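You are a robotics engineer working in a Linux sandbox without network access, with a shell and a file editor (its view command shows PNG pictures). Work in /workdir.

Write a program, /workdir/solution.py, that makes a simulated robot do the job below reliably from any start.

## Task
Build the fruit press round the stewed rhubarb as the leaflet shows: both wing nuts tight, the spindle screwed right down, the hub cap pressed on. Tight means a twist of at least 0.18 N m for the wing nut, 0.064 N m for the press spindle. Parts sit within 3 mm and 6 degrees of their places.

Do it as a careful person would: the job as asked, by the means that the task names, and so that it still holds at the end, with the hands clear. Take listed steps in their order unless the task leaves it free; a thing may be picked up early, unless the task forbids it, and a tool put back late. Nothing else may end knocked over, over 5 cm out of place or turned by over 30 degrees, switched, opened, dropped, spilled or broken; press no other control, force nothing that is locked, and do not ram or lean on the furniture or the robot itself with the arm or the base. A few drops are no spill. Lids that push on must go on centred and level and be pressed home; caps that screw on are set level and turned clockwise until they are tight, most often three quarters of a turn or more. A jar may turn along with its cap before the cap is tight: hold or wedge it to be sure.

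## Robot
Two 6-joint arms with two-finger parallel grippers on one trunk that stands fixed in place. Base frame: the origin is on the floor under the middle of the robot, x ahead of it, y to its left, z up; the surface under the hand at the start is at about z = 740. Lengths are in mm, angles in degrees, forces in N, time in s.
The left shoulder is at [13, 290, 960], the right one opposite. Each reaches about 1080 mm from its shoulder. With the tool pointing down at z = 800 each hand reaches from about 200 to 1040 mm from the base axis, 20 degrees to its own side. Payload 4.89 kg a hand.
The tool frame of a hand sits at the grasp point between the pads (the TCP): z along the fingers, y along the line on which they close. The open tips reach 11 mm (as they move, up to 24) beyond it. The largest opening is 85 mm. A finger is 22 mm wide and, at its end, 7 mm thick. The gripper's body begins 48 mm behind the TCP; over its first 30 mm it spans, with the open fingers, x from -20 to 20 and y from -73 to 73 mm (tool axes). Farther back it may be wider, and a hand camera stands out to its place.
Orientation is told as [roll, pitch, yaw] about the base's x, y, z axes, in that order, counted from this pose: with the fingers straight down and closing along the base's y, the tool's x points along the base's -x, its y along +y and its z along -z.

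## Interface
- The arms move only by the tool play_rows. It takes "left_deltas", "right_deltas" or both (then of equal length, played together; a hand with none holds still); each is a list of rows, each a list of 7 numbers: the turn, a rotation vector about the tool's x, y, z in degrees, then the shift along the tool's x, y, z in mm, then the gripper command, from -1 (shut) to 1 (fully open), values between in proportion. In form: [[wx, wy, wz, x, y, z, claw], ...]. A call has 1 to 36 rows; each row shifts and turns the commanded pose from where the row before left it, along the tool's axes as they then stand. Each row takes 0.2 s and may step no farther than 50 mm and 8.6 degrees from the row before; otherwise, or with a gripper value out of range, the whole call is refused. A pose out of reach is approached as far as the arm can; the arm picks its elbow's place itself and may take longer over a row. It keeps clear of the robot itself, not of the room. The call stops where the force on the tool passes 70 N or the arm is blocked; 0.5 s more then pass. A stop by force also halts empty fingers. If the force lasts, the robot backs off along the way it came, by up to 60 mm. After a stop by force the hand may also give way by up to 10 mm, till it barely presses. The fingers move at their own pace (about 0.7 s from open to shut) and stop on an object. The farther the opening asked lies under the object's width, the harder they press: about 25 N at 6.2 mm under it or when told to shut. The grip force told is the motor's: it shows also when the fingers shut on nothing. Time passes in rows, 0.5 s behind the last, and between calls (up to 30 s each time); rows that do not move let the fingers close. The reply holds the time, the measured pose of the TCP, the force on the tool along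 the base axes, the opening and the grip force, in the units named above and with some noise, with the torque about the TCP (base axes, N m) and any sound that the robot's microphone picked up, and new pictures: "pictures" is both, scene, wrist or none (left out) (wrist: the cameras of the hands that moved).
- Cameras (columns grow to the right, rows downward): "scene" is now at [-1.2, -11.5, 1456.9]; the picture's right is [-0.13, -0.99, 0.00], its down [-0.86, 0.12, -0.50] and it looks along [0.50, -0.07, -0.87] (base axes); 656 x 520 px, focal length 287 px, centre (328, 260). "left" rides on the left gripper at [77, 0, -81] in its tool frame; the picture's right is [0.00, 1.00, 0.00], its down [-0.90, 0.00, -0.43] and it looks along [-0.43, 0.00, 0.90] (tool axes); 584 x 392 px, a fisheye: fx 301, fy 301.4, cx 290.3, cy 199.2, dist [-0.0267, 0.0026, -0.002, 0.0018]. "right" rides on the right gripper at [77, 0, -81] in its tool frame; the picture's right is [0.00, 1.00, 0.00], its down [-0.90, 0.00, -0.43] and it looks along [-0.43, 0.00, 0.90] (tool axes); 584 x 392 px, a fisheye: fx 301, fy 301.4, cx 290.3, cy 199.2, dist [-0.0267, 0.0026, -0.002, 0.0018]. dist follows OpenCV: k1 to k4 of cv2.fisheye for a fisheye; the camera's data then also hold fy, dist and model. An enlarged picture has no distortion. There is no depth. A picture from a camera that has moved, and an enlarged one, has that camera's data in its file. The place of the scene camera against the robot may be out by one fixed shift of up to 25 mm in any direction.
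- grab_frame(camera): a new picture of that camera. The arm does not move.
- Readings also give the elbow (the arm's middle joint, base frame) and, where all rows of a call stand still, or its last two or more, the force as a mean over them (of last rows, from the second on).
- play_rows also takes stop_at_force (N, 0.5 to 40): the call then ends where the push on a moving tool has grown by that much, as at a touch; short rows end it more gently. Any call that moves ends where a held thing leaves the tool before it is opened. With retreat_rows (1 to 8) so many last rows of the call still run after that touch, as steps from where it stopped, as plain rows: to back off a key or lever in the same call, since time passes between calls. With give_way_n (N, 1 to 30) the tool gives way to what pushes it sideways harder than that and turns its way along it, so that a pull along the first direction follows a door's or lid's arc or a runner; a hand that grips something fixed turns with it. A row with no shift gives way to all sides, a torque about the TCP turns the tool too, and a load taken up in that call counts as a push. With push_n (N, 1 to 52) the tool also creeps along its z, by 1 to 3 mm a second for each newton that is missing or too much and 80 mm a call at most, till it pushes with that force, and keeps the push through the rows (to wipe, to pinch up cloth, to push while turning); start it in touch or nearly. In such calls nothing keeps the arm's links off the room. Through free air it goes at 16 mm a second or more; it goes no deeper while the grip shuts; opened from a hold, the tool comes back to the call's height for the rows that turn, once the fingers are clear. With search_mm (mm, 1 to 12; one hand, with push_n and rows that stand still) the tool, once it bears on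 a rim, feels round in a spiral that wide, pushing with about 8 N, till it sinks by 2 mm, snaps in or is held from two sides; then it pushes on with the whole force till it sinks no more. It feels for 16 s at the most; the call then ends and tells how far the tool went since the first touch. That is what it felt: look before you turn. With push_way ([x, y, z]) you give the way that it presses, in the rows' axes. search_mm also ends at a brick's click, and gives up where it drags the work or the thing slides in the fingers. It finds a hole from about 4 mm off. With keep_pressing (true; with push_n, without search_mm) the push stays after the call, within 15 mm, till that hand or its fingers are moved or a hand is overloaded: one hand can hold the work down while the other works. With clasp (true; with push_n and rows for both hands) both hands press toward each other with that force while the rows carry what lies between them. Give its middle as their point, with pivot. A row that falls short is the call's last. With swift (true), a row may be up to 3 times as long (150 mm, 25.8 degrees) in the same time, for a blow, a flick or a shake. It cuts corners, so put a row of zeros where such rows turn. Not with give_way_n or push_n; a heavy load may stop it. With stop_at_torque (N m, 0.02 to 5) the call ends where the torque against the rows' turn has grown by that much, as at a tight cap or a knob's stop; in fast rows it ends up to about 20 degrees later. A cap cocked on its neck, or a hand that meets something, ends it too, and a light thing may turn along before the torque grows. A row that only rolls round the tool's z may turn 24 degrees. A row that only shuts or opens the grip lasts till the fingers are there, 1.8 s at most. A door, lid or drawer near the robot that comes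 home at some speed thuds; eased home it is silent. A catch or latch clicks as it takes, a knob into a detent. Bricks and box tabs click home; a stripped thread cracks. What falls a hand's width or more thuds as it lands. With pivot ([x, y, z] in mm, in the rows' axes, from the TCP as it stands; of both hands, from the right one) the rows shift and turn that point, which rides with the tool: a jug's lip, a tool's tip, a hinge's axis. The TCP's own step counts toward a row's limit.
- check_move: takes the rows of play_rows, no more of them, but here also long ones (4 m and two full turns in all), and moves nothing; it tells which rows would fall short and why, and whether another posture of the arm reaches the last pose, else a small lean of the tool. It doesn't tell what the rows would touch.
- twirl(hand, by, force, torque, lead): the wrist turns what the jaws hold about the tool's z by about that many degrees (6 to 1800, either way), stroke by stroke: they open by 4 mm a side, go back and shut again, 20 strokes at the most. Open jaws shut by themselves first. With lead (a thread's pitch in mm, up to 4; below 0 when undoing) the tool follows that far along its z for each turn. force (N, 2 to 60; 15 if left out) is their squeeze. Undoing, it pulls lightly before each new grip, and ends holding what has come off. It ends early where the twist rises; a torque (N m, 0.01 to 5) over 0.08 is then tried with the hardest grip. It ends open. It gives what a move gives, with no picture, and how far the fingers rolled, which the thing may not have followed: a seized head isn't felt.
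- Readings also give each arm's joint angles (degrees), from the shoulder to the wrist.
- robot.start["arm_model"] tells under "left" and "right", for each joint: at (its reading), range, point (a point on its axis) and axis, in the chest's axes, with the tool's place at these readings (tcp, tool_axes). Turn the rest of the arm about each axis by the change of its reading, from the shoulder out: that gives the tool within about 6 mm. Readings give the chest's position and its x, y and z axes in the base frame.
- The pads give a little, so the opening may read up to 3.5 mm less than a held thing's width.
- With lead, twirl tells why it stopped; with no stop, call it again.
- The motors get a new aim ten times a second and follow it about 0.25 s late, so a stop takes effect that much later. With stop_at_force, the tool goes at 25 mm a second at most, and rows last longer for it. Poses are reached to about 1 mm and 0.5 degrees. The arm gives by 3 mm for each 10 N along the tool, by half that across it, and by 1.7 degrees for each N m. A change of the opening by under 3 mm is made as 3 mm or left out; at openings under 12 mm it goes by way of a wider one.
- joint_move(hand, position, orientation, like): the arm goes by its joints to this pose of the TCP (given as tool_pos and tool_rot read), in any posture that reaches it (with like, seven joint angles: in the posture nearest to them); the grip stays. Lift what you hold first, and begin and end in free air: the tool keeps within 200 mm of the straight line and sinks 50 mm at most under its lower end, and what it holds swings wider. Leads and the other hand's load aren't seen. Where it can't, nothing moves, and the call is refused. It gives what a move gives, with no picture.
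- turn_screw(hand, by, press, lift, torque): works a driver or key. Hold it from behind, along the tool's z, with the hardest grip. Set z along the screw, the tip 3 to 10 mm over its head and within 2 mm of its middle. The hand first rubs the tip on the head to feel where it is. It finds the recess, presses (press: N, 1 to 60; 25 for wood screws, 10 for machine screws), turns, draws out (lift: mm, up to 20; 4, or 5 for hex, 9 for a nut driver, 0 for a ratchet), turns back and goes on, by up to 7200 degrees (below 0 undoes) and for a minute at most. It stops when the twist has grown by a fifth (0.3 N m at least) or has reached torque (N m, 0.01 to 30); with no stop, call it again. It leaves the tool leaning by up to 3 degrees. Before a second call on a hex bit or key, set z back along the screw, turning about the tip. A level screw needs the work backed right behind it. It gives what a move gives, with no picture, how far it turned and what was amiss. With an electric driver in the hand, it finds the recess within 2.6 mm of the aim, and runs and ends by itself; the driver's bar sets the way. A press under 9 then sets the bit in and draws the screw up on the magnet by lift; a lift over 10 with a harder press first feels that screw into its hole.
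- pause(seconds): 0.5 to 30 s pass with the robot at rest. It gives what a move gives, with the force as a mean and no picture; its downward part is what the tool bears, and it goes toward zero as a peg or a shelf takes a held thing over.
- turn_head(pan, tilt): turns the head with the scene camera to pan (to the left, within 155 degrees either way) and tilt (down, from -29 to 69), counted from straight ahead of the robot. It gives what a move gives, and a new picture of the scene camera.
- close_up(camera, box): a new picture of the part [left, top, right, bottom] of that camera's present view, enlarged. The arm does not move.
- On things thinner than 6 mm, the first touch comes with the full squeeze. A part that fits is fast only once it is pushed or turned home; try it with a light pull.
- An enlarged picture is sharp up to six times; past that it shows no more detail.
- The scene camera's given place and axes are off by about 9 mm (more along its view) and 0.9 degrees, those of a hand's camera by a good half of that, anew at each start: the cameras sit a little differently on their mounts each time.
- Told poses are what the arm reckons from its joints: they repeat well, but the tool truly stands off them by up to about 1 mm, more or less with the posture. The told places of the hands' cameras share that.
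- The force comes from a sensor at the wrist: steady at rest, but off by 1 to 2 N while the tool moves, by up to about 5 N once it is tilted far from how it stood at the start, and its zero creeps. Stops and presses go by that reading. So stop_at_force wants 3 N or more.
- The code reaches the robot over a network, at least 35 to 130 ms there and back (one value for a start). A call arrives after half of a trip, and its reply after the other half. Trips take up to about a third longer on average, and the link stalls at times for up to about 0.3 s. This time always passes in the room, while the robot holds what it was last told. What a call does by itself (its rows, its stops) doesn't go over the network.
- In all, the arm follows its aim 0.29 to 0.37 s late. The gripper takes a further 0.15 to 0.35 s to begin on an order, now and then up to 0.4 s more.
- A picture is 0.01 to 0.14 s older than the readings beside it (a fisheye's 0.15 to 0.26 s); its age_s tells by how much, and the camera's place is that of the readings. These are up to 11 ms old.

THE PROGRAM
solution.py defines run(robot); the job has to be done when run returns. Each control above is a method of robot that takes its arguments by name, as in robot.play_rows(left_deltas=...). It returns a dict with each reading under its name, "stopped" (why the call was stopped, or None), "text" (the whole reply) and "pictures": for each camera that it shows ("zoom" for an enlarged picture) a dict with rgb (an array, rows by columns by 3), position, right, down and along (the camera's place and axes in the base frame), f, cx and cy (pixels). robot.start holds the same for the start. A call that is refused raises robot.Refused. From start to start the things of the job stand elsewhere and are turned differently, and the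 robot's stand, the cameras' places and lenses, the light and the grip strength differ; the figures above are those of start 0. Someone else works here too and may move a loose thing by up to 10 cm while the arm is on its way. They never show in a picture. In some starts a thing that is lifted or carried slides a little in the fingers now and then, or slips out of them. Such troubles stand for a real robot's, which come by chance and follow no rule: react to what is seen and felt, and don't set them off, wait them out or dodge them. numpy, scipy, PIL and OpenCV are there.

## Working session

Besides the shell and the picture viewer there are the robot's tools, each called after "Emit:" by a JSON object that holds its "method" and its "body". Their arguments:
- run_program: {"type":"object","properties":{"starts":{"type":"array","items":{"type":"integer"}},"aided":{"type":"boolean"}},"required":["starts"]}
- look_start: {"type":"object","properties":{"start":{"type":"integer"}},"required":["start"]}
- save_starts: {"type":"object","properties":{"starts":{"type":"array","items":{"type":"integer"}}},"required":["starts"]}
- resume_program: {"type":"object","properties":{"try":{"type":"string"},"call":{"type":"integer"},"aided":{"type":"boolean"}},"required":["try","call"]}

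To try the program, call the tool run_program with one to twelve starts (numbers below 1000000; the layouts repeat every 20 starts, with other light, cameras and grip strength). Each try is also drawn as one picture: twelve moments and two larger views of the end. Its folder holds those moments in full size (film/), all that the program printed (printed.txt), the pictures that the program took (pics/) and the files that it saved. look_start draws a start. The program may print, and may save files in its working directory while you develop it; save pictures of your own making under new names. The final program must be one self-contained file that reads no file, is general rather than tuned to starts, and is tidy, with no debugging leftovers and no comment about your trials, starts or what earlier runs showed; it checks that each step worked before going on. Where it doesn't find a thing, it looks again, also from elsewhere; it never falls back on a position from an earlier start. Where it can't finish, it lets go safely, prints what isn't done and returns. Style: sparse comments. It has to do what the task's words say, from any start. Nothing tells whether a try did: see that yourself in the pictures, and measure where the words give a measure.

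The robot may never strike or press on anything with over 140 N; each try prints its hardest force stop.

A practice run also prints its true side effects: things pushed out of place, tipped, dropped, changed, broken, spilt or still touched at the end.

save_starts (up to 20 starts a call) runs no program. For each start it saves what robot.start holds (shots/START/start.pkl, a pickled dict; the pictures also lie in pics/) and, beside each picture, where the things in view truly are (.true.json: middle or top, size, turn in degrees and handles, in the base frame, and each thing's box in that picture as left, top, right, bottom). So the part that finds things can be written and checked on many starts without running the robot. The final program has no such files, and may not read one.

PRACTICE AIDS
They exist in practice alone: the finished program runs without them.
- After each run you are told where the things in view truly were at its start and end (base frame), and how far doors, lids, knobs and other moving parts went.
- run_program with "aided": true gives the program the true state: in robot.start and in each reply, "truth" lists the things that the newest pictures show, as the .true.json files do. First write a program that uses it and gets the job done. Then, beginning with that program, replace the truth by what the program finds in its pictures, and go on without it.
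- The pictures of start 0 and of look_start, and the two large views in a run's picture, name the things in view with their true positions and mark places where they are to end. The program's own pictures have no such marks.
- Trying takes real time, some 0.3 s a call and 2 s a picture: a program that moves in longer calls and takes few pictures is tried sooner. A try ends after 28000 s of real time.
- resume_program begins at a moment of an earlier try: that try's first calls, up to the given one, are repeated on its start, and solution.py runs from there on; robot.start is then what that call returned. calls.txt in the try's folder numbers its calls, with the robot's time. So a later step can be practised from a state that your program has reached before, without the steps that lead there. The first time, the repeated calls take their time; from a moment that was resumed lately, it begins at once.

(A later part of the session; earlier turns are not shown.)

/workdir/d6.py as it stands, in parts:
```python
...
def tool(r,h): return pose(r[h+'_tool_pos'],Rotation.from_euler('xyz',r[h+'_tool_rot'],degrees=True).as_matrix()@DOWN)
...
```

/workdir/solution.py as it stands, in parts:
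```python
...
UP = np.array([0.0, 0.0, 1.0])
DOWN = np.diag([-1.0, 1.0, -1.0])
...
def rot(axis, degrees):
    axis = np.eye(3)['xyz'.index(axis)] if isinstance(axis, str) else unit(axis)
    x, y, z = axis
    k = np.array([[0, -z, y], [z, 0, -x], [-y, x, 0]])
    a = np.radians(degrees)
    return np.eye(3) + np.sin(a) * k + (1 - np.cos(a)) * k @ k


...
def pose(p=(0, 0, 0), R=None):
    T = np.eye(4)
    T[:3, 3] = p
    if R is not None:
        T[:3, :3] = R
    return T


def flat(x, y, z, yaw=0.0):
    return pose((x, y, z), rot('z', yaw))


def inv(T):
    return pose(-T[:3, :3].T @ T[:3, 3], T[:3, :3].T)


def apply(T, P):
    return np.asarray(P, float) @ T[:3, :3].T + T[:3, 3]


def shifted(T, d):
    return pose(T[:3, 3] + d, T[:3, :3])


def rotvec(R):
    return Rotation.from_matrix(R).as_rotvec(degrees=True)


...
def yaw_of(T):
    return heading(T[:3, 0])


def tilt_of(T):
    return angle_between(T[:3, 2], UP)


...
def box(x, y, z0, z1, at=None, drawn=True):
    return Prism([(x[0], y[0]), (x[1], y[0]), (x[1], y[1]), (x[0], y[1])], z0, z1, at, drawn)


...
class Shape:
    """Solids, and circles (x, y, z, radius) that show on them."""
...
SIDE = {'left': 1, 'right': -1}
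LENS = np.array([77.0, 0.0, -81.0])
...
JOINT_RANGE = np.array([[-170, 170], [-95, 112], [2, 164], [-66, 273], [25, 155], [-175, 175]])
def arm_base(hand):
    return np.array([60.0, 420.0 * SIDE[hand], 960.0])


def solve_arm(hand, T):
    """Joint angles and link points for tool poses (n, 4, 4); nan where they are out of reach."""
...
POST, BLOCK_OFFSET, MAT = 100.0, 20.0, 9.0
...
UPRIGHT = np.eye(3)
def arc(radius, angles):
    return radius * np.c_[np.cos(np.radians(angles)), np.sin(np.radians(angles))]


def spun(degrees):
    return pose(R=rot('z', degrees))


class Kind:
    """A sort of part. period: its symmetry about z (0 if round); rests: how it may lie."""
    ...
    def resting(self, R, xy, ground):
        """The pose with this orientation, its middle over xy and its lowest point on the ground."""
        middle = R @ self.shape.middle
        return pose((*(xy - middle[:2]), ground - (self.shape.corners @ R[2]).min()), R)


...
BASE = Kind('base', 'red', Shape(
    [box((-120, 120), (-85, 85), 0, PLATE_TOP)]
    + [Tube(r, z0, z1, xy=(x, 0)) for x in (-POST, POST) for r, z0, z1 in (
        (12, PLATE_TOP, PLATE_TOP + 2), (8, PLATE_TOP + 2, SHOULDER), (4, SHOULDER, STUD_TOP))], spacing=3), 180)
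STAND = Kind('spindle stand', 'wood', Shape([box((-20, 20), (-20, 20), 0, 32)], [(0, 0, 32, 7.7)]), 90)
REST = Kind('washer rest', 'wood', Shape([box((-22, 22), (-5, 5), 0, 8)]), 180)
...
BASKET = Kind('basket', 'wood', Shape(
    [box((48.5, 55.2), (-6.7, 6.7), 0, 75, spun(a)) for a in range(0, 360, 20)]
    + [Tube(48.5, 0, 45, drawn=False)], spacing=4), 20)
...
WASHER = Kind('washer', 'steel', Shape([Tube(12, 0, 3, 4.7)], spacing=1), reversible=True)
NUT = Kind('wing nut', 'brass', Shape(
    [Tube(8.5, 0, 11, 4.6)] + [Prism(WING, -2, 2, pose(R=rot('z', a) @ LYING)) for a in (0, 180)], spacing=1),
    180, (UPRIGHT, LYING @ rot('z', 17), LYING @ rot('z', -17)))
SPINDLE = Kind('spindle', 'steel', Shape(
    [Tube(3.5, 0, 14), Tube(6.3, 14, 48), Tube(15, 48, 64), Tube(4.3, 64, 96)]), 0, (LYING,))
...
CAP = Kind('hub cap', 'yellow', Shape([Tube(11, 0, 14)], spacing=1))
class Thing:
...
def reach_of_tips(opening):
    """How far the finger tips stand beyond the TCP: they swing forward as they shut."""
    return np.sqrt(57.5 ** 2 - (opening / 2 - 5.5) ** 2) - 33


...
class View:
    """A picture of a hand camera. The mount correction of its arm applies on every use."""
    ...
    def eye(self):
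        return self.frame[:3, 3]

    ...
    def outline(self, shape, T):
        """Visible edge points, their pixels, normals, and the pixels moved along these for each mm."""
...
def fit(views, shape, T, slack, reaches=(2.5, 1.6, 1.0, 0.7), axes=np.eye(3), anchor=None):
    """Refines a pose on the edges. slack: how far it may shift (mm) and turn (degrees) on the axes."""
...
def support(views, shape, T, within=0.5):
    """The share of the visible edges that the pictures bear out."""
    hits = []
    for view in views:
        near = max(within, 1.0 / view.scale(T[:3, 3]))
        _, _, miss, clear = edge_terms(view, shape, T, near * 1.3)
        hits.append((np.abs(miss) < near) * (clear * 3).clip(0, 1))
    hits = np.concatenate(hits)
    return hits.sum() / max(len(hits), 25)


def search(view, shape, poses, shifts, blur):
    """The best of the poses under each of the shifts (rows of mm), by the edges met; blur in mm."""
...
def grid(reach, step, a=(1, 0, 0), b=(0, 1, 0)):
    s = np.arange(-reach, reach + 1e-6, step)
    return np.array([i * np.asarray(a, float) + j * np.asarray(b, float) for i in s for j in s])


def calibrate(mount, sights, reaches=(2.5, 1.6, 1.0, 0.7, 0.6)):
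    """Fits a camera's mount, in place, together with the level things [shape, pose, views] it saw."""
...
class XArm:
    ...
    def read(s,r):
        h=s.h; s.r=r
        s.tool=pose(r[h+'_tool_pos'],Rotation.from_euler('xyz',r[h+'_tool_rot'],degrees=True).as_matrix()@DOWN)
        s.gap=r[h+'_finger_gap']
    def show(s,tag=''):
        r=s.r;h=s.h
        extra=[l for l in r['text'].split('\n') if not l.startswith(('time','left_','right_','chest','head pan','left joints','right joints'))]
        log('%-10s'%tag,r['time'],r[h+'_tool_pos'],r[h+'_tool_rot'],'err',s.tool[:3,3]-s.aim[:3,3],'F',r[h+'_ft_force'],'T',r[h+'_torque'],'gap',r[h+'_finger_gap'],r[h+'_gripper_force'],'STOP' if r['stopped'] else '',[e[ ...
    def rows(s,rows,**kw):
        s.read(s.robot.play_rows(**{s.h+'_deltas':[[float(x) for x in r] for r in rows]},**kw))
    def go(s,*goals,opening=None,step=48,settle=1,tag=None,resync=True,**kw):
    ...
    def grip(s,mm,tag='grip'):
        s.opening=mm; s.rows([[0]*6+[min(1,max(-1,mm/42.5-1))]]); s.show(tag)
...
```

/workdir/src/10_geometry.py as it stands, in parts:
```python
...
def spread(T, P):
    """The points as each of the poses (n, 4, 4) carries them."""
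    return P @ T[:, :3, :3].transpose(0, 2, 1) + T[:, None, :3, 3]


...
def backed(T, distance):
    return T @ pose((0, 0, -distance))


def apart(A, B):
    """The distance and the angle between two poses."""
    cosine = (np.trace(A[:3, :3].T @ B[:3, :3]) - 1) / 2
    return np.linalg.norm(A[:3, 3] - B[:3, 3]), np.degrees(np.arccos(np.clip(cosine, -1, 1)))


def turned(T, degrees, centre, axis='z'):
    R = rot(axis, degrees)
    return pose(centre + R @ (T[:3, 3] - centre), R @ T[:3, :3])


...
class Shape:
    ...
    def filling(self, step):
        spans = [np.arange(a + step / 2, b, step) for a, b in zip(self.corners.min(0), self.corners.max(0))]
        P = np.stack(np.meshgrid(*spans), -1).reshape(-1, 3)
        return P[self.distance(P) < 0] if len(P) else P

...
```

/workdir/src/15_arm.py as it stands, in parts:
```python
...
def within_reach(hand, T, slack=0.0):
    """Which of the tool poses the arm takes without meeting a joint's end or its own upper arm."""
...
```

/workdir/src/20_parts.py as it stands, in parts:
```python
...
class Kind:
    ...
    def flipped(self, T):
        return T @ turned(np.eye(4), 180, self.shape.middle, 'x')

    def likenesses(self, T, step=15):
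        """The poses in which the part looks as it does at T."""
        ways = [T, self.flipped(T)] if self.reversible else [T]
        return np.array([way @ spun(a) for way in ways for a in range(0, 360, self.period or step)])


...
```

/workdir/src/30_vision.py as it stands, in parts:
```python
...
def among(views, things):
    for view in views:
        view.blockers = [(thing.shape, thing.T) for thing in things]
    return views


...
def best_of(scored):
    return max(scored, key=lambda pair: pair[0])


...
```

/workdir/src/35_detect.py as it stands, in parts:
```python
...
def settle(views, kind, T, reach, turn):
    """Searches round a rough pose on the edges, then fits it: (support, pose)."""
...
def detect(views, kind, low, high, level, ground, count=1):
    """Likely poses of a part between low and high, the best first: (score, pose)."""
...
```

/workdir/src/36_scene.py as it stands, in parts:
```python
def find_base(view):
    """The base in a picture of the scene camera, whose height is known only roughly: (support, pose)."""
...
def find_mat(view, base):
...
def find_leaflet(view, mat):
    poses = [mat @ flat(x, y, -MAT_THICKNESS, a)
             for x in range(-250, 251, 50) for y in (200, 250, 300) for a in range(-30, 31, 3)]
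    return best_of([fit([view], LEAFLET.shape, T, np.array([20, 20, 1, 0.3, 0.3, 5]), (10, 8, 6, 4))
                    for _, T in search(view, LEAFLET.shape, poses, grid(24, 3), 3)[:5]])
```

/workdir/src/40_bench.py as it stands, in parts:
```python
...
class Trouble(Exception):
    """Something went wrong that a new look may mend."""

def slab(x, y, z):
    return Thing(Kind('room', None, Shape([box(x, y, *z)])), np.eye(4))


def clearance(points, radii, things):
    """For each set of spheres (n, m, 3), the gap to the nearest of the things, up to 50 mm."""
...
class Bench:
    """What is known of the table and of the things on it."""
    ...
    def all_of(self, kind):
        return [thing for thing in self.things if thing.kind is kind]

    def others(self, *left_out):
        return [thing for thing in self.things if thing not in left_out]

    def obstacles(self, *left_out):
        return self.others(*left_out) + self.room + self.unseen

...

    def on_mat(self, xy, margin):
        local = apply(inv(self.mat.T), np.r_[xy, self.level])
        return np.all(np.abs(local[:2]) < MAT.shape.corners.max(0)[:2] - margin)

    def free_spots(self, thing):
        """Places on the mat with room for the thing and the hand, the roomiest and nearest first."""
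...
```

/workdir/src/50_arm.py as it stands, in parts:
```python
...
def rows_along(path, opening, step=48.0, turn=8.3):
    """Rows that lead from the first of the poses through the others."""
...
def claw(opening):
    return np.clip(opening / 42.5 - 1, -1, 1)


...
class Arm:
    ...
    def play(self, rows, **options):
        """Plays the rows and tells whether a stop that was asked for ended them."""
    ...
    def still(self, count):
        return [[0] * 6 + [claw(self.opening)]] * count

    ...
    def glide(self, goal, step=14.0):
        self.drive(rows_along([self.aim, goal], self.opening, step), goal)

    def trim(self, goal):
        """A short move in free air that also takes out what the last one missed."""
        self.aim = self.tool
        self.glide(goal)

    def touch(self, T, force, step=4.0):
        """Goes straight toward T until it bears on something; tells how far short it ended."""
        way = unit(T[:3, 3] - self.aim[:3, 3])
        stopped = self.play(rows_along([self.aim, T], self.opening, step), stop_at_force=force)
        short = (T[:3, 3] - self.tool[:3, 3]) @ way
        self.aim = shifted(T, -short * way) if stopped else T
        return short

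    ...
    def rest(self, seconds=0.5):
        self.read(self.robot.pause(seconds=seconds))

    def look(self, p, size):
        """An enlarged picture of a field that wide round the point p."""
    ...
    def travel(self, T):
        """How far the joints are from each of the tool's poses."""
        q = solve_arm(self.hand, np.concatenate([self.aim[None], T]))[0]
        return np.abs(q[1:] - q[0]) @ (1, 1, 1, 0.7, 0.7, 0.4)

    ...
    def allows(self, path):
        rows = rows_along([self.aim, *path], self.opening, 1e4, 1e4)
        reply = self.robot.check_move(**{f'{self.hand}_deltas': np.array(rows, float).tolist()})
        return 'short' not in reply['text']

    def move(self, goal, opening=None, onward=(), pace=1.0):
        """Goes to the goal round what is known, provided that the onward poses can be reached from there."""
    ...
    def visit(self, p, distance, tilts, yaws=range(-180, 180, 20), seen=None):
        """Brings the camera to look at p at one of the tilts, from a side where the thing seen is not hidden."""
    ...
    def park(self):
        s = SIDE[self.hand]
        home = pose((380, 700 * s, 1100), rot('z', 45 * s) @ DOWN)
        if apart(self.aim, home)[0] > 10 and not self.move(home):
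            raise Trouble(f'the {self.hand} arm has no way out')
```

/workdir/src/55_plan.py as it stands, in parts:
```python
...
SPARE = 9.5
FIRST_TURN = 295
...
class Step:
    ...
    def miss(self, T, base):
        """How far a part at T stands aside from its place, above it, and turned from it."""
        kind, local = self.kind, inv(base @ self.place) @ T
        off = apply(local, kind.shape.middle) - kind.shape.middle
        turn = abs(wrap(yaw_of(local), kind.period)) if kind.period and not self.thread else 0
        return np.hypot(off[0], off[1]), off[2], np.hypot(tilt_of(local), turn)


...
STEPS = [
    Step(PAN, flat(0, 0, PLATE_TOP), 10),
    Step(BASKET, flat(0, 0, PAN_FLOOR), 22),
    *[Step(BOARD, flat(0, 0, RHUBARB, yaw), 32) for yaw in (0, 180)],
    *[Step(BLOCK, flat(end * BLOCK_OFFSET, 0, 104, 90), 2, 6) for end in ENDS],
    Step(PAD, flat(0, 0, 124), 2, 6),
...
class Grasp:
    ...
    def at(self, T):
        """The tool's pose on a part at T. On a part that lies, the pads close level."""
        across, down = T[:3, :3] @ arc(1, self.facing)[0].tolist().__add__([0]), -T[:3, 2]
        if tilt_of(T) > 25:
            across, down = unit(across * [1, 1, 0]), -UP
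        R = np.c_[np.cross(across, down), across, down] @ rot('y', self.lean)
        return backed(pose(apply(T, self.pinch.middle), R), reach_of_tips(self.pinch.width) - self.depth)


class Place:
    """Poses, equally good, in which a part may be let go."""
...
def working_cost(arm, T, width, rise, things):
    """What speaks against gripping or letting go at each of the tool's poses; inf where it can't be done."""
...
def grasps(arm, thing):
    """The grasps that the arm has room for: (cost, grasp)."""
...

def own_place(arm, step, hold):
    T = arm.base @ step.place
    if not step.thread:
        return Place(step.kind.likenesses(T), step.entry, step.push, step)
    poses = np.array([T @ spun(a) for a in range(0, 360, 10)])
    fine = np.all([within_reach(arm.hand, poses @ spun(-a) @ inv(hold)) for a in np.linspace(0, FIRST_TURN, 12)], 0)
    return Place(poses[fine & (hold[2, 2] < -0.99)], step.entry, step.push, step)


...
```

```bash
cd /workdir; python3 - <<'E'
s=open('src/55_plan.py').read()
def rep(a,b):
    global s
    assert a in s,a
    s=s.replace(a,b)
rep("T[:3, :3] @ arc(1, self.facing)[0].tolist().__add__([0])","T[:3, :2] @ arc(1, self.facing)[0]")
a=s.index('def own_place')
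s=s[:a]+'''def own_places(arm, thing, step, hold):
    T = arm.base @ step.place
    if not step.thread:
        return [Place(step.kind.likenesses(T), step.entry, step.push, step)]
    if hold[2, 2] > -0.99:
        return []
    poses = np.array([T @ spun(a) for a in range(0, 360, 10)])
    fine = np.all([within_reach(arm.hand, poses @ spun(-a) @ inv(hold)) for a in np.linspace(0, FIRST_TURN, 12)], 0)
    return [Place(poses[fine], step.entry, step.push, step)] if fine.any() else []


def upright_places(arm, thing, step, hold):
    """Ways to stand a part up; one that rights itself may be set down a little aslant."""
    if thing.kind is SPINDLE:
        return [Place(SPINDLE.likenesses(flat(*stand.T[:2, 3], stand.bottom)), 34, 5)
                for stand in arm.bench.all_of(STAND)]
    down = inv(hold)[:3, 2]
    slants = (13, 26) if len(thing.kind.rests) > 1 and abs(down[2]) < 0.7 else ()
    return [free_place(arm.bench, thing, R) for R in [UPRIGHT] + [rot(np.cross(down, -UP), a) for a in slants]]


def plain_places(arm, thing, step, hold):
    return [free_place(arm.bench, thing, thing.T[:3, :3])]


def free_place(bench, thing, R):
    laid = np.array([thing.kind.resting(rot('z', a) @ R, np.zeros(2), 0) for a in range(0, 360, 30)])
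    return Place([T for spot in bench.free_spots(thing) for T in shifted(laid, spot)], 2, 4)


RANKS = (own_places, upright_places, plain_places)


def best_place(arm, thing, step, hold, width, ranks):
    """The first place of those ranks that the arm can serve, and the tool's best pose for it."""
    for place in (place for rank in ranks for place in rank(arm, thing, step, hold) if len(place.poses)):
        T = place.poses @ inv(hold)
        cost = working_cost(arm, shifted(T, 2.5 * UP), width, place.entry + 15, arm.bench.obstacles(thing))
        if np.isfinite(cost.min()):
            return place, T[cost.argmin()]
    return None, None


def plans(arms, thing, step):
    """Grasps that lead on, as (arm, grasp): first those that serve the part's own place, and the first arm's."""
    options = [(cost + 150 * i, arm, grasp, inv(grasp.at(thing.T)) @ thing.T)
               for i, arm in enumerate(arms) for cost, grasp in grasps(arm, thing)]

    def with_slant(option):
        along = option[3][2, 2]
        return option[0] + np.degrees(np.arccos(min(1, abs(along) if thing.kind.reversible else -along))) ** 2 / 24

    for rank in RANKS:
        order = sorted(options, key=with_slant if rank is own_places else lambda option: option[0])
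        usable = [option for option in order if rank is plain_places or not option[2].pinch.rough]
        for _, arm, grasp, hold in usable[:80]:
            if best_place(arm, thing, step, hold, grasp.pinch.width, [rank])[0]:
                yield arm, grasp
'''
open('src/55_plan.py','w').write(s)
s=open('src/40_bench.py').read()
a=s.index('    def on_mat')
s=s[:a]+'''    def free_spots(self, thing, count=6):
        """Places on the mat with room for the thing and the hand, roomy and near ones first."""
        local = grid(400, 25)
        spots = apply(self.mat.T, local[np.all(np.abs(local) <= MAT.shape.corners.max(0) - (thing.shape.reach + 10) * (1 - UP), 1)])
        room = clearance(spots[:, None] + 5 * UP, thing.shape.reach, self.obstacles(thing))
        cramped = sum((380 - np.linalg.norm((spots - arm_base(hand))[:, :2], axis=1)).clip(0) for hand in SIDE)
        cost = np.linalg.norm(spots - thing.middle, axis=1) + 3 * cramped - 6 * room
        return [spots[i] for i in np.argsort(cost) if room[i] > 12][:count]
'''
s=s.replace('''        local = grid(400, 25)
        spots = apply(self.mat.T, local[np.all(np.abs(local) <= MAT.shape.corners.max(0) - (thing.shape.reach + 10) * (1 - UP), 1)])
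''','''        local, limit = grid(400, 25), MAT.shape.corners.max(0)[:2] - thing.shape.reach - 10
        spots = apply(self.mat.T, local[np.all(np.abs(local[:, :2]) < limit, 1)])
''')
open('src/40_bench.py','w').write(s)
E
cat > src/60_job.py <<'E'


# ---------------------------------------------------------------- the job

ATTEMPTS = 9
LOOSE_SLACK = np.array([3, 3, 3, 4, 4, 4.0])


class Job:
    def __init__(self, robot):
        self.robot, self.bench = robot, Bench()
        self.arms = {hand: Arm(robot, hand, self.bench) for hand in SIDE}
        self.arm = self.arms['left']
        self.mistakes = []
        self.surveys = 0
        self.done = 0

    def build(self):
        self.get_bearings()
        self.survey()
        self.assemble()

    def assemble(self):
        while self.done < len(STEPS):
            self.fit_part(STEPS[self.done])
            self.done += 1

    def use(self, hand):
        """That arm, with the other one out of the way."""
        if self.arm.hand != hand:
            self.arm.park()
            self.arm = self.arms[hand]
        return self.arm

    def arm_for(self, p):
        along = apply(inv(self.bench.base.T), p)[0]
        return self.use('left' if along < -130 else 'right' if along > 60 else self.arm.hand)

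    # ------------------------------------------------------------ finding things

    def get_bearings(self):
        bench = self.bench
        for arm in self.arms.values():
            arm.park()
        base, mat, leaflet = self.overview()
        bench.base, bench.mat = Thing(BASE, base), Thing(MAT, mat)
        bench.base.fitted = True
        bench.things.append(bench.base)
        bench.floor.append(bench.mat)
        bench.room += [Thing(LEAFLET, leaflet), slab((-520, -100), (200, 420), (-9, 60)),
                       slab((-1500, 1500), (420, 600), (-9, 1000))]
        bench.unseen = [slab((-600, 600), (-220, 260), (-9, 100))]
        for thing in bench.room[2:] + bench.unseen:
            thing.T = mat
        for hand in SIDE:
            self.calibrate_camera(self.use(hand))

    def overview(self):
        """The poses of base, mat and leaflet, as the scene camera tells them."""
        for pan, tilt in (None, None), (0, 58), (-20, 52), (20, 52), (0, 42):
            reply = self.robot.turn_head(pan=pan, tilt=tilt) if tilt else self.robot.grab_frame(camera='scene')
            view = View(reply['pictures']['scene'], np.eye(4), np.eye(4))
            share, base = find_base(view)
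            if share > 0.45:
                share, mat = find_mat(view, base)
                if share > 0.45:
                    level = (TABLE_HEIGHT + MAT_THICKNESS - base[2, 3]) * UP
                    return [shifted(T, level) for T in (base, mat, find_leaflet(view, mat)[1])]
        raise Trouble('the base of the press is not in sight')

    def calibrate_camera(self, arm):
        """Learns from looks at the base how the hand's camera sits, and where the base is for this arm."""
        bench, s, views = self.bench, -SIDE[arm.hand], []
        T = bench.base.T
        sights = [((0, 0, 40), 270, 0, 0, 360), ((0, 0, 60), 270, -60, 10, 330), ((0, 0, 60), 270, 70, 20, 330),
                  ((-POST, 0, 150), 190, 30, 35, 150), ((POST, 0, 150), 190, -30, 35, 150)]
        for point, distance, yaw, tilt, size in sights:
            p = apply(T, point)
            arm.visit(p, distance, (tilt, tilt - 15), (s * yaw, s * yaw / 2, 0))
            views.append(arm.look(p, size))
            if len(views) == 1:
                T = search(views[0], BASE.shape, [T @ spun(a) for a in range(-4, 5, 2)], grid(42, 3), 3)[0][1]
                T = fit(views, BASE.shape, T, np.array([20, 20, 2, 0.1, 0.1, 5]), (6, 4, 3, 2))[1]
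        sight = [BASE.shape, T, views]
        calibrate(arm.mount, [sight], (8, 8, 6, 6, 4, 4, 3, 2.5, 1.6, 1, 0.7, 0.6))
        if support(views, BASE.shape, sight[1]) < 0.4:
            raise Trouble('the base of the press is not made out')
        arm.base = sight[1]
        change = arm.base @ inv(bench.base.T)
        for thing in [bench.base, bench.mat] + bench.room[1:] + bench.unseen:
            thing.T = change @ thing.T

    def survey(self):
        """Looks over the whole table and finds all loose things anew, each time from other places."""
        bench, views = self.bench, []
        aside, tilt = [((0, 0), 0), ((90, -50), -15), ((-70, 50), 15), ((160, 0), 0)][self.surveys % 4]
        self.surveys += 1
        stations = [('right', 60), ('right', 350), ('left', -270)]
        for hand, x in sorted(stations, key=lambda station: station[0] != self.arm.hand):
            for y in (-24, 146) if x != 350 else (146, -24):
                arm, p = self.use(hand), apply(bench.mat.T, (x + np.sign(x) * aside[0], y + aside[1], 0))
                arm.visit(p, 320, (tilt, tilt - 15, tilt + 15), (0, -20, 20))
                views.append(arm.look(p, 420))
        bench.things = [thing for thing in bench.things if thing.fitted]
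        bench.unseen = []
        bench.mat.T = fit(among(views, bench.things), MAT.shape, bench.mat.T,
                          np.array([10, 10, 0.05, 0.01, 0.01, 2]), (10, 6, 4, 2))[1]
        corners = apply(bench.mat.T, MAT.shape.corners)[:, :2]
        low, high = corners.min(0) - (70, 150), corners.max(0) + (70, 80)
        for kind, count in KIT.items():
            missing = count - len(bench.all_of(kind))
            if missing:
                self.adopt(kind, detect(among(views, bench.things), kind, low, high, bench.level, bench.ground, missing))

    def adopt(self, kind, found):
        """Takes the likeliest of the poses found that do not clash with what is known."""
        bench = self.bench
        things = [(score, Thing(kind, T)) for score, T in found]
        things = [(score * 0.4 ** sum(k is kind and np.linalg.norm(p - thing.middle) < 20 for k, p in self.mistakes), thing)
                  for score, thing in things]
        for score, thing in sorted(things, key=lambda pair: -pair[0]):
            inside = apply(thing.T, kind.shape.filling(max(2.0, kind.shape.reach / 15)))
            clash = max(np.mean(other.distance(inside) < 0) for other in bench.things
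                        if {kind, other.kind} not in ({SPINDLE, STAND}, {WASHER, REST}))
            astray = kind in (STAND, REST) and bench.mat.distance(thing.T[None, :3, 3])[0] > 8
            if score > 0.12 and clash < 0.15 and not astray and len(bench.all_of(kind)) < KIT[kind]:
                bench.things.append(thing)

    def close_looks(self, thing):
        arm, p, reach = self.arm_for(thing.middle), thing.middle, thing.shape.reach
        views = []
        for tilts in (0, -12), (35, -38):
            arm.visit(p, 165 + reach, tilts, seen=thing)
            views.append(arm.look(p, 2 * reach + 45))
        return among(views, self.bench.others(thing))

    def inspect(self, thing):
        """Fits the thing's pose to two close looks, and tells how well they bear it out."""
        views, kind, p = self.close_looks(thing), thing.kind, thing.middle
        found = [fit(views, kind.shape, thing.T, LOOSE_SLACK)]
        if found[0][0] < 0.6 or len(kind.rests) > 1:
            starts = [settle(views, kind, thing.T, 12, 9)]
            starts += detect(views, kind, p[:2] - 25 - kind.shape.reach, p[:2] + 25 + kind.shape.reach,
                             thing.bottom, self.bench.ground)[:4]
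            found += [(share - 0.05, T) for share, T in (fit(views, kind.shape, T, LOOSE_SLACK) for _, T in starts)]
        share, T = best_of(found)
        thing.T = kind.flipped(T) if kind.reversible and T[2, 2] < -0.5 else T
        return share

    def locate(self, kind, thing):
        """That thing, or else another loose one of its kind, seen from near."""
        bench = self.bench
        for _ in range(5):
            if thing not in bench.things:
                loose = [other for other in bench.all_of(kind) if not other.fitted]
                thing = min(loose, key=lambda other: np.linalg.norm(other.middle - bench.base.middle), default=None)
            if thing:
                if self.inspect(thing) > 0.35:
                    return thing
                self.mistakes.append((kind, thing.middle))
            self.survey()
        raise Trouble(f'the {kind.name} is not in sight')

    # ------------------------------------------------------------ one step of the leaflet

    def fit_part(self, step):
        thing, problem = None, None
        for _ in range(ATTEMPTS):
            try:
                thing = self.locate(step.kind, thing)
                if not self.in_place(thing, step):
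                    self.pick(thing, step)
                    self.put(step)
                elif self.finish(thing, step):
                    thing.fitted = True
                    return
            except Trouble as trouble:
                problem = trouble
                self.recover(step)
        raise Trouble(problem or f'the {step.kind.name} does not sit right')

    def in_place(self, thing, step):
        aside, above, turn = step.miss(thing.T, self.arm.base)
        lowest = step.thread.seat - step.place[2, 3] if step.thread else 0
        highest = step.entry if step.kind is CAP else 0
        return aside < 2.2 and lowest - 3 < above < highest + 3 and turn < 4.5

    def finish(self, thing, step):
        if step.thread:
            return self.screw_down(thing, step)
        return self.press_home(thing, step) if step.kind is CAP else True

    def recover(self, step):
        arm = self.arm
        if arm.held and self.still_holds():
            try:
                self.lift()
                self.put(step, RANKS[1:])
            except Trouble:
                if arm.held:
                    raise
        elif arm.opening == SHUT:
            arm.grip(min(OPEN_WIDE, max(arm.gap, arm.width) + SPARE))

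    def pick(self, thing, step):
        arms = sorted(self.arms.values(), key=lambda arm: arm is not self.arm)
        for arm, grasp in itertools.islice(plans(arms, thing, step), 12):
            T, width = grasp.at(thing.T), grasp.pinch.width
            standoff = max(20, apply(inv(T) @ thing.T, thing.shape.corners)[:, 2].min() * -1 + reach_of_tips(width) + 8)
            if self.use(arm.hand).move(backed(T, min(standoff, 45)), width + SPARE, [T, shifted(T, 30 * UP)]):
                break
        else:
            raise Trouble(f'there is no way to grip the {thing.kind.name}')
        self.last_look(thing)
        T = grasp.at(thing.T)
        arm.trim(backed(T, 12))
        arm.aim = arm.tool
        grounded = arm.gaps(T[None], width, self.bench.floor)[0] < 1.2
        short = arm.touch(backed(T, -4 * grounded), 3.5) - 4 * grounded
        if short > 2.5:
            arm.glide(backed(arm.aim, 25))
            raise Trouble(f'the fingers did not get round the {thing.kind.name}')
        arm.width = width
        for opening in (width + 3, width - 2.5) if thing.kind is NUT else ():
            arm.grip(opening)
        arm.grip(SHUT)
        if not max(width - 4.5, 2) < arm.gap < width + 2.5:
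            arm.grip(width + SPARE)
            arm.glide(backed(arm.aim, 25))
            raise Trouble(f'the fingers missed the {thing.kind.name}')
        hold = inv(arm.tool) @ thing.T
        arm.held, arm.hold = thing, shifted(hold, (0, -apply(hold, grasp.pinch.middle)[1], 0))
        self.lift()

    def last_look(self, thing):
        """Checks, with the fingers just over it, that the thing still lies as it did."""
        views = among([self.arm.look(thing.middle, 2 * thing.shape.reach + 45)], self.bench.others(thing))
        share, T = fit(views, thing.shape, thing.T, np.array([1.5, 1.5, 0.3, 0.5, 0.5, 2]), (2, 1.3, 1, 0.7))
        if share < 0.35 or apart(T, thing.T)[0] > 3:
            raise Trouble(f'the {thing.kind.name} has moved')
        thing.T = T

    def lift(self):
        """Raises the held part straight up till it is clear of its neighbours."""
        arm = self.arm
        heights = np.arange(25, 200, 10)
        T = shifted(np.tile(arm.aim, (len(heights), 1, 1)), heights[:, None] * UP)
        gaps = clearance(spread(T @ arm.hold, arm.held.shape.cloud), 0, self.bench.others(arm.held))
        arm.glide(T[np.argmax(gaps > 12)], 10)

    def still_holds(self):
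        arm = self.arm
        if arm.gap < 2:
            arm.held.T, arm.held = arm.tool @ arm.hold, None
        return arm.held is not None

    def check_hold(self):
        """Sees how the part lies in the fingers now."""
        arm = self.arm
        thing, T = arm.held, arm.tool @ arm.hold
        if not self.still_holds():
            raise Trouble(f'the {thing.kind.name} slipped out')
        views = among([arm.look(apply(T, thing.shape.middle), 2 * thing.shape.reach + 45)], self.bench.others(thing))
        axes, pads = arm.tool[:3, :3], apply(arm.tool, (0, 0, reach_of_tips(arm.gap) - 5))
        found = [fit(views, thing.shape, T, np.array([0.8, 0.5, 0.8, 1.5, 3, 1.5]), (1.6, 1.0, 0.7), axes)]
        swung = [turned(T, a, pads, axes[:, 1]) for a in range(-40, 41, 4)]
        for _, T in search(views[0], thing.shape, swung, np.arange(-6, 20.0)[:, None] * -UP, 0.7)[:2]:
            share, T = fit(views, thing.shape, T, np.array([1.5, 0.5, 1.5, 1.5, 4, 1.5]), (1.6, 1.0, 0.7), axes)
            found.append((share - 0.1, T))
        arm.hold = inv(arm.tool) @ best_of(found)[1]

    def put(self, step, ranks=RANKS):
        """Takes the held part to the best place that this grip allows, and lets it go there."""
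        arm = self.arm
        thing = arm.held
        for _ in range(5):
            self.check_hold()
            place, T = best_place(arm, thing, step, arm.hold, arm.width, ranks)
            if place is None:
                raise Trouble(f'there is no room to set the {thing.kind.name} down')
            over = shifted(T, (place.entry + 16) * UP)
            if np.all(np.array(apart(arm.aim, over)) < (5, 4)):
                break
            if not arm.move(over, onward=[T], pace=0.5 if thing.kind is BASKET else 1.0):
                raise Trouble(f'there is no way to the place of the {thing.kind.name}')
        else:
            raise Trouble(f'the {thing.kind.name} keeps shifting in the fingers')
        self.lower(place, T)
        if place.step and step.thread:
            self.start_thread(step)
        thing.T, arm.held = arm.tool @ arm.hold, None
        arm.grip(arm.width + SPARE)
        arm.glide(backed(arm.aim, 35))

    def lower(self, place, T):
        arm = self.arm
        for height in (9, 3):
            arm.trim(shifted(T, (place.entry + height) * UP))
        for search_width in (4, 0):
            end = shifted(arm.aim, (T[2, 3] - 6 - arm.aim[2, 3]) * UP)
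            short = arm.touch(end, place.push) - 6
            if not self.still_holds():
                raise Trouble('the part slipped out')
            if short < 3.5 or (place.step and place.step.kind is CAP and short < place.entry):
                return
            if search_width and place.entry > 5:
                way = (-UP @ arm.tool[:3, :3]).tolist()
                arm.play(arm.still(2), push_n=10, search_mm=search_width, push_way=way)
                arm.aim = pose(arm.tool[:3, 3], T[:3, :3])
        raise Trouble(f'the {arm.held.kind.name} does not go down')

    # ------------------------------------------------------------ threads and the cap

    def start_thread(self, step):
        """Turns the held part onto its thread, and tries with a light pull that it has caught."""
        arm = self.arm
        axis = apply(arm.aim @ arm.hold, (0, 0, 0))
        path = [turned(arm.aim, -a, axis) for a in np.linspace(0, FIRST_TURN, 37)]
        cocked = arm.play(rows_along(path, SHUT), push_n=5, stop_at_torque=0.15)
        arm.aim = arm.tool
        top = arm.aim
        arm.glide(shifted(top, 4.5 * UP), 2.5)
        if cocked or arm.force[2] > -5:
            raise Trouble(f'the {step.kind.name} did not catch its thread')
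        arm.glide(shifted(top, 1.2 * UP))

    def take_for_turning(self, thing, step):
        """Grips a part on its thread, with the wrist wound back."""
        arm, thread = self.arm, step.thread
        centre = arm.base @ step.place
        upright = flat(*centre[:2, 3], thing.T[2, 3], yaw_of(thing.T))
        T = np.array([Grasp(thread.pinch, 90).at(way) for way in thing.kind.likenesses(upright, 10)])
        fine = np.all([within_reach(arm.hand, T @ spun(a)) for a in np.linspace(0, thread.stroke, 12)], 0)
        if not fine.any():
            fine = np.all([within_reach(arm.hand, T @ spun(a)) for a in (0, 45, 90)], 0)
        T = T[fine][0]
        if apart(arm.aim, T)[0] > 8 or tilt_of(arm.aim) < 178:
            if not arm.move(backed(T, 40), thread.sweep, [T]):
                raise Trouble(f'there is no way to the {thing.kind.name}')
            arm.trim(backed(T, 25))
            if arm.touch(T, 4) > 2:
                raise Trouble(f'the fingers did not get round the {thing.kind.name}')
        else:
            q = solve_arm(arm.hand, np.array([arm.aim, T]))[0][:, 5]
            self.roll(SIDE[arm.hand] * (q[0] - q[1]), 24)
            arm.trim(T)
        arm.rest()
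        zero = arm.twist
        arm.width = thread.pinch.width
        arm.grip(SHUT)
        if abs(arm.gap - arm.width) > 4:
            raise Trouble(f'the fingers missed the {thing.kind.name}')
        return zero

    def roll(self, degrees, step, **options):
        """Rolls the tool clockwise; tells how far it went, and whether a stop ended it."""
        arm = self.arm
        start, before = arm.aim, solve_arm(arm.hand, arm.tool[None])[0][0, 5]
        n = int(np.ceil(abs(degrees) / step))
        stopped = arm.play([[0, 0, degrees / n, 0, 0, 0, claw(arm.opening)]] * n, **options)
        went = SIDE[arm.hand] * (before - solve_arm(arm.hand, arm.tool[None])[0][0, 5])
        arm.aim = start @ spun(went if stopped else degrees)
        if 'push_n' in options:
            arm.aim[2, 3] = arm.tool[2, 3]
        return went, stopped

    def turn(self, thing, thread, degrees, step, **options):
        went, stopped = self.roll(degrees, step, **options)
        thing.T = shifted(thing.T @ spun(-went), -thread.pitch * went / 360 * UP)
        return stopped

    def turn_left(self):
        """How far the wrist can still roll clockwise."""
        arm = self.arm
        return JOINT_RANGE[5, 1] + SIDE[arm.hand] * solve_arm(arm.hand, arm.aim[None])[0][0, 5]

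    def screw_down(self, thing, step):
        arm, thread = self.arm, step.thread
        seat = arm.base[2, 3] + thread.seat
        for _ in range(24):
            zero = self.take_for_turning(thing, step)
            degrees = min(thread.stroke, self.turn_left())
            free = np.clip((thing.T[2, 3] - seat - 1.5) / thread.pitch * 360, 0, degrees)
            felt = False
            for span, pace in (free, 24), (degrees - free, 6):
                if span > 3 and not felt:
                    felt = self.turn(thing, thread, span, pace, push_n=2, stop_at_torque=0.4 * thread.torque + 0.02)
            tight = felt and self.tighten(thing, thread, zero)
            arm.grip(thread.sweep)
            if tight:
                arm.glide(backed(arm.aim, 40))
                return self.inspect(thing) > 0.35 and abs(thing.T[2, 3] - seat) < 3
        return False

    def tighten(self, thing, thread, zero):
        arm = self.arm
        for _ in range(40):
            arm.rest()
            if arm.twist - zero > thread.torque:
                return True
            if self.turn_left() < 5:
                break
            self.turn(thing, thread, 3, 3)
        return False

    def press_home(self, cap, step):
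        arm = self.arm
        top = apply(cap.T, (0, 0, CAP.shape.corners[:, 2].max()))
        T = np.array([backed(pose(top, rot('z', a) @ DOWN), reach_of_tips(0)) for a in range(0, 360, 20)])
        T = T[np.argmin(np.where(within_reach(arm.hand, T), arm.travel(T), np.inf))]
        if not arm.move(backed(T, 25), 1, [T]):
            raise Trouble('there is no way to the hub cap')
        arm.grip(SHUT)
        arm.trim(backed(T, 6))
        arm.touch(backed(T, -4), 5)
        arm.play(arm.still(10), push_n=50)
        arm.aim = arm.tool
        arm.glide(backed(arm.aim, 50))
        return self.inspect(cap) > 0.35 and step.miss(cap.T, arm.base)[1] < 2

    def leave(self):
        """Lets go of what is held, as gently as may be, and clears the hands."""
        arm = self.arm
        if arm.held:
            arm.aim = arm.tool
            arm.touch(shifted(arm.aim, -300 * UP), 4)
            arm.held = None
            arm.grip(min(OPEN_WIDE, arm.gap + SPARE))
            arm.glide(backed(arm.aim, 35))
        arm.park()


def run(robot):
    job = Job(robot)
    for stage in job.build, job.leave:
        try:
            stage()
        except (Trouble, robot.Refused) as trouble:
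            print('Stopped:', trouble)
    if job.done < len(STEPS):
        print('Not fitted:', ', '.join(step.kind.name for step in STEPS[job.done:]))
E
cat > src/90_debug.py <<'E'


# ---------------------------------------------------------------- DEBUG (development builds only)
import time, pickle, traceback, base64, os
np.set_printoptions(precision=1, suppress=True, linewidth=200)
LOG = open('log.txt', 'w')
DBG = dict(t=0, calls=0, job=None, shots=[], t0=time.time())
def log(*a): print('%7.1f %4d' % (DBG['t'], DBG['calls']), *a, file=LOG, flush=True)
def ps(T):
    return '%s tilt %.1f yaw %.1f' % (T[:3, 3], tilt_of(T), yaw_of(T))
class Spy:
    def __init__(s, robot): s.r = robot; s.start = robot.start; s.Refused = robot.Refused
    def __getattr__(s, name):
        f = getattr(s.r, name)
        def call(**kw):
            r = f(**kw); DBG['calls'] += 1; DBG['t'] = r.get('time', DBG['t']) or DBG['t']; DBG['reply'] = r
            if name == 'check_move' and 'short' in r['text']: log('   check:', r['text'][:200])
            if name in ('play_rows', 'pause'):
                h = DBG['job'].arm.hand if name == 'pause' else [k for k in kw if k.endswith('_deltas')][0][:-7]
                opts = {k: v for k, v in kw.items() if not k.endswith('_deltas')}
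                extra = [l[:220] for l in r['text'].split('\n') if l.strip() and not l.startswith(('time', 'left_', 'right_', 'chest', 'head pan', 'left joints', 'right joints', 'stops so far'))]
                if opts or r['stopped'] or extra or VERBOSE:
                    log('     .', h[0], len(kw.get(h + '_deltas', [])), opts, r[h + '_tool_pos'], r[h + '_tool_rot'], 'F', r[h + '_ft_force'], 'T', r[h + '_torque'], 'gap', r[h + '_finger_gap'], r[h + '_gripper_force'], ('STOP ' + r['stopped'][:150]) if r['stopped'] else '', [e for e in extra if not (r['stopped'] and r['stopped'][:30] in e)] or '')
            return r
        return call
VERBOSE = True
def wrap_method(cls, name, before=None, after=None):
    f = getattr(cls, name)
    def g(self, *a, **k):
        c = before(self, *a, **k) if before else None
        try: r = f(self, *a, **k)
        except Trouble as e:
            if not getattr(e, 'logged', 0): log('TROUBLE in', name, ':', e); e.logged = 1
            raise
        if after: after(self, r, c, *a, **k)
        return r
    setattr(cls, name, g)
def draw(view, items, tag):
    im = view.rgb[..., ::-1].copy()
    for shape, T in items:
        for u in view.outline(shape, T)[1]: cv2.circle(im, (int(round(u[0] * 8)), int(round(u[1] * 8))), 6, (0, 255, 0), -1, cv2.LINE_AA, 3)
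    cv2.putText(im, '%d %s' % (view.call, tag), (4, 18), 0, .6, (0, 255, 255), 2)
    cv2.imwrite('o%04d_%s.jpg' % (view.call, tag.split()[0]), im, [cv2.IMWRITE_JPEG_QUALITY, 85])
def keep(self, view, c, *a, **k):
    view.call = DBG['calls']; DBG['shots'].append(view); DBG['shots'] = DBG['shots'][-8:]
    job = DBG['job']
    pickle.dump(dict(rgb=view.rgb, tool=view.tool, mount=view.mount.copy(), in_tool=view.in_tool, f=view.f, centre=view.centre, gap=self.gap, hand=self.hand, hold=self.hold if self.held else None,
                     held=self.held and self.held.kind.name, things=[(t.kind.name, t.T, t.fitted) for t in self.bench.things], mat=self.bench.mat.T, base=self.base, done=job.done), open('v%04d.pkl' % view.call, 'wb')) if SAVE_VIEWS else None
SAVE_VIEWS = True
wrap_method(Arm, 'look', after=keep)
def after_inspect(self, share, T0, thing):
    log('inspect', thing.kind.name, '%.2f' % share, ps(thing.T), 'moved %.1f %.1f' % apart(T0, thing.T), 'miss %.1f %.1f %.1f' % STEPS[self.done].miss(thing.T, self.arm.base))
    for v in DBG['shots'][-2:]: draw(v, [(thing.shape, thing.T)], 'inspect %.2f' % share)
wrap_method(Job, 'inspect', lambda s, t: t.T, after_inspect)
_ll = Job.last_look
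def last_look(self, thing):
    T0 = thing.T
    try: _ll(self, thing)
    finally:
        v = DBG['shots'][-1]; sh = support([v], thing.shape, thing.T); log('last look %.2f' % sh, ps(thing.T), 'moved %.1f %.1f' % apart(T0, thing.T)); draw(v, [(thing.shape, thing.T)], 'last %.2f' % sh)
Job.last_look = last_look
def after_hold(self, r, H0):
    a = self.arm; v = DBG['shots'][-1]; sh = support([v], a.held.shape, a.tool @ a.hold); m = a.held.shape.middle
    log('hold %.2f' % sh, 'shift', apply(a.hold, m) - apply(H0, m), 'turn', rotvec(a.hold[:3, :3] @ H0[:3, :3].T), 'gap', a.gap); draw(v, [(a.held.shape, a.tool @ a.hold)], 'hold %.2f' % sh)
wrap_method(Job, 'check_hold', lambda s: s.arm.hold, after_hold)
def after_survey(self, r, c):
    for t in self.bench.things:
        if not t.fitted: log('  found', t.kind.name, t.middle, 'tilt %.0f yaw %.0f' % (tilt_of(t.T), yaw_of(t.T)))
    for v in among(DBG['shots'][-6:], []): draw(v, [(t.shape, t.T) for t in self.bench.things + [self.bench.mat]], 'survey')
wrap_method(Job, 'survey', lambda s: log('SURVEY'), after_survey)
def after_cal(self, r, c, arm):
    log('calibrated', arm.hand, ps(arm.base), 'mount', apply(arm.mount, LENS) - LENS, rotvec(arm.mount[:3, :3]), ['%.2f' % support([v], BASE.shape, arm.base) for v in DBG['shots'][-5:]])
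    for v in DBG['shots'][-5:]: draw(v, [(BASE.shape, arm.base)], 'cal')
wrap_method(Job, 'calibrate_camera', after=after_cal)
def state(job):
    ts = lambda L: [(t.kind.name, t.T, t.fitted) for t in L]
    return dict(things=ts(job.bench.things), room=[t.T for t in job.bench.room], mat=job.bench.mat.T, done=job.done, hand=job.arm.hand, surveys=job.surveys,
                arms={h: (a.mount, a.base, a.aim, a.opening, a.camera.in_tool, a.camera.f, a.camera.centre, a.camera.dist) for h, a in job.arms.items()})
def before_step(self, step):
    log('=== STEP', self.done, step.kind.name, 'wall %.0f cpu %.0f' % (time.time() - DBG['t0'], time.process_time()))
    pickle.dump(dict(state(self), calls=DBG['calls']), open('state%02d.pkl' % self.done, 'wb'))
    if self.done >= STOP_AT: raise SystemExit
wrap_method(Job, 'fit_part', before_step)
for n in ('pick', 'put', 'lower', 'start_thread', 'take_for_turning', 'screw_down', 'tighten', 'press_home', 'recover', 'lift', 'locate'):
    wrap_method(Job, n, lambda s, *a, n=n, **k: log('-', n, s.arm.hand))
_plans = plans
def plans(arms, thing, step):
    for arm, g in _plans(arms, thing, step):
        log('plan', arm.hand, 'pinch', g.pinch.middle, 'facing', g.facing, 'lean', g.lean, 'depth', g.depth, ps(g.at(thing.T))); yield arm, g
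STOP_AT = 99
RESUME = None
_Job_init = Job.__init__
def job_init(self, robot):
    DBG['job'] = self
    if RESUME: robot.start = dict(robot.start, pictures={h: robot.r.grab_frame(camera=h)['pictures'][h] for h in SIDE})
    _Job_init(self, robot)
    if not RESUME: return
    S = pickle.loads(base64.b64decode(RESUME)); b = self.bench; kinds = {k.name: k for k in [*KIT, BASE]}; DBG['calls'] = S['calls'] + 2
    for name, T, fitted in S['things']: b.things.append(Thing(kinds[name], T)); b.things[-1].fitted = fitted
    self.furnish(b.things.pop(0).T, S['mat'], S['room'][1]); b.things.insert(0, b.things.pop()); b.unseen = []
    self.done, self.arm, self.surveys = S['done'], self.arms[S['hand']], S['surveys']
    for h, (m, base, aim, op, it, f, c, d) in S['arms'].items():
        a = self.arms[h]; a.mount[:] = m; a.base, a.aim, a.opening = base, aim, op
    self.build = self.assemble
Job.__init__ = job_init
_run = run
def run(robot):
    try: _run(Spy(robot))
    except SystemExit: pass
    except Exception: log(traceback.format_exc()); print(traceback.format_exc()[-600:])
    log('END done', DBG['job'].done, 'wall %.0f cpu %.0f' % (time.time() - DBG['t0'], time.process_time()))
E
python3 - <<'E'
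s=open('/workdir/src/60_job.py').read()
a=s.index('    def get_bearings'); b=s.index('    def overview')
s=s[:a]+'''    def get_bearings(self):
        for arm in self.arms.values():
            arm.park()
        self.furnish(*self.overview())
        for hand in SIDE:
            self.calibrate_camera(self.use(hand))

    def furnish(self, base, mat, leaflet):
        bench = self.bench
        bench.base, bench.mat = Thing(BASE, base), Thing(MAT, mat)
        bench.base.fitted = True
        bench.things.append(bench.base)
        bench.floor.append(bench.mat)
        behind = [slab((-520, -100), (200, 420), (-9, 60), mat), slab((-1500, 1500), (420, 600), (-9, 1000), mat)]
        bench.room += [Thing(LEAFLET, leaflet), *behind]
        bench.unseen = [slab((-600, 600), (-220, 260), (-9, 100), mat)]

'''+s[b:]
open('/workdir/src/60_job.py','w').write(s)
s=open('/workdir/src/40_bench.py').read()
s=s.replace('''def slab(x, y, z):
    return Thing(Kind('room', None, Shape([box(x, y, *z)])), np.eye(4))''','''def slab(x, y, z, T=np.eye(4)):
    return Thing(Kind('room', None, Shape([box(x, y, *z)])), T)''')
open('/workdir/src/40_bench.py','w').write(s)
E
cat > build.py <<'E'
"""python3 build.py [final] | [stop=N] [resume=runs/xxx/stateNN.pkl] [extra=file.py]"""
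import sys,glob,base64,pickle
a=dict(x.split('=') for x in sys.argv[1:] if '=' in x)
files=sorted(glob.glob('/workdir/src/[0-8]*.py'))
s=''.join(open(f).read() for f in files)
if 'final' not in sys.argv:
    s+=open('/workdir/src/90_debug.py').read()
    if 'stop' in a: s+='STOP_AT = %s\n'%a['stop']
    if 'noviews' in sys.argv: s+='SAVE_VIEWS = False\n'
    if 'resume' in a:
        raw=open(a['resume'],'rb').read(); s+='RESUME = %r\n'%base64.b64encode(raw); print('resume at call',pickle.loads(raw)['calls'])
    if 'extra' in a: s+=open(a['extra']).read()
open('/workdir/solution.py','w').write(s); print(len(s.split('\n')),'lines')
E
python3 build.py; cat runs/012_start1/calls.txt | head -12; df -h /workdir | tail -1; du -sh runs
```

```text
1812 lines
1 0.1 s grab_frame
2 5.0 s play_rows
3 6.5 s play_rows
4 8.4 s play_rows
5 8.5 s close_up
6 8.6 s close_up
7 12.1 s play_rows
8 14.1 s play_rows
9 15.4 s play_rows
10 17.4 s play_rows
11 17.4 s close_up
12 20.9 s play_rows
/dev/vda        252G  2.1G   80G   3% /
569M	runs
```

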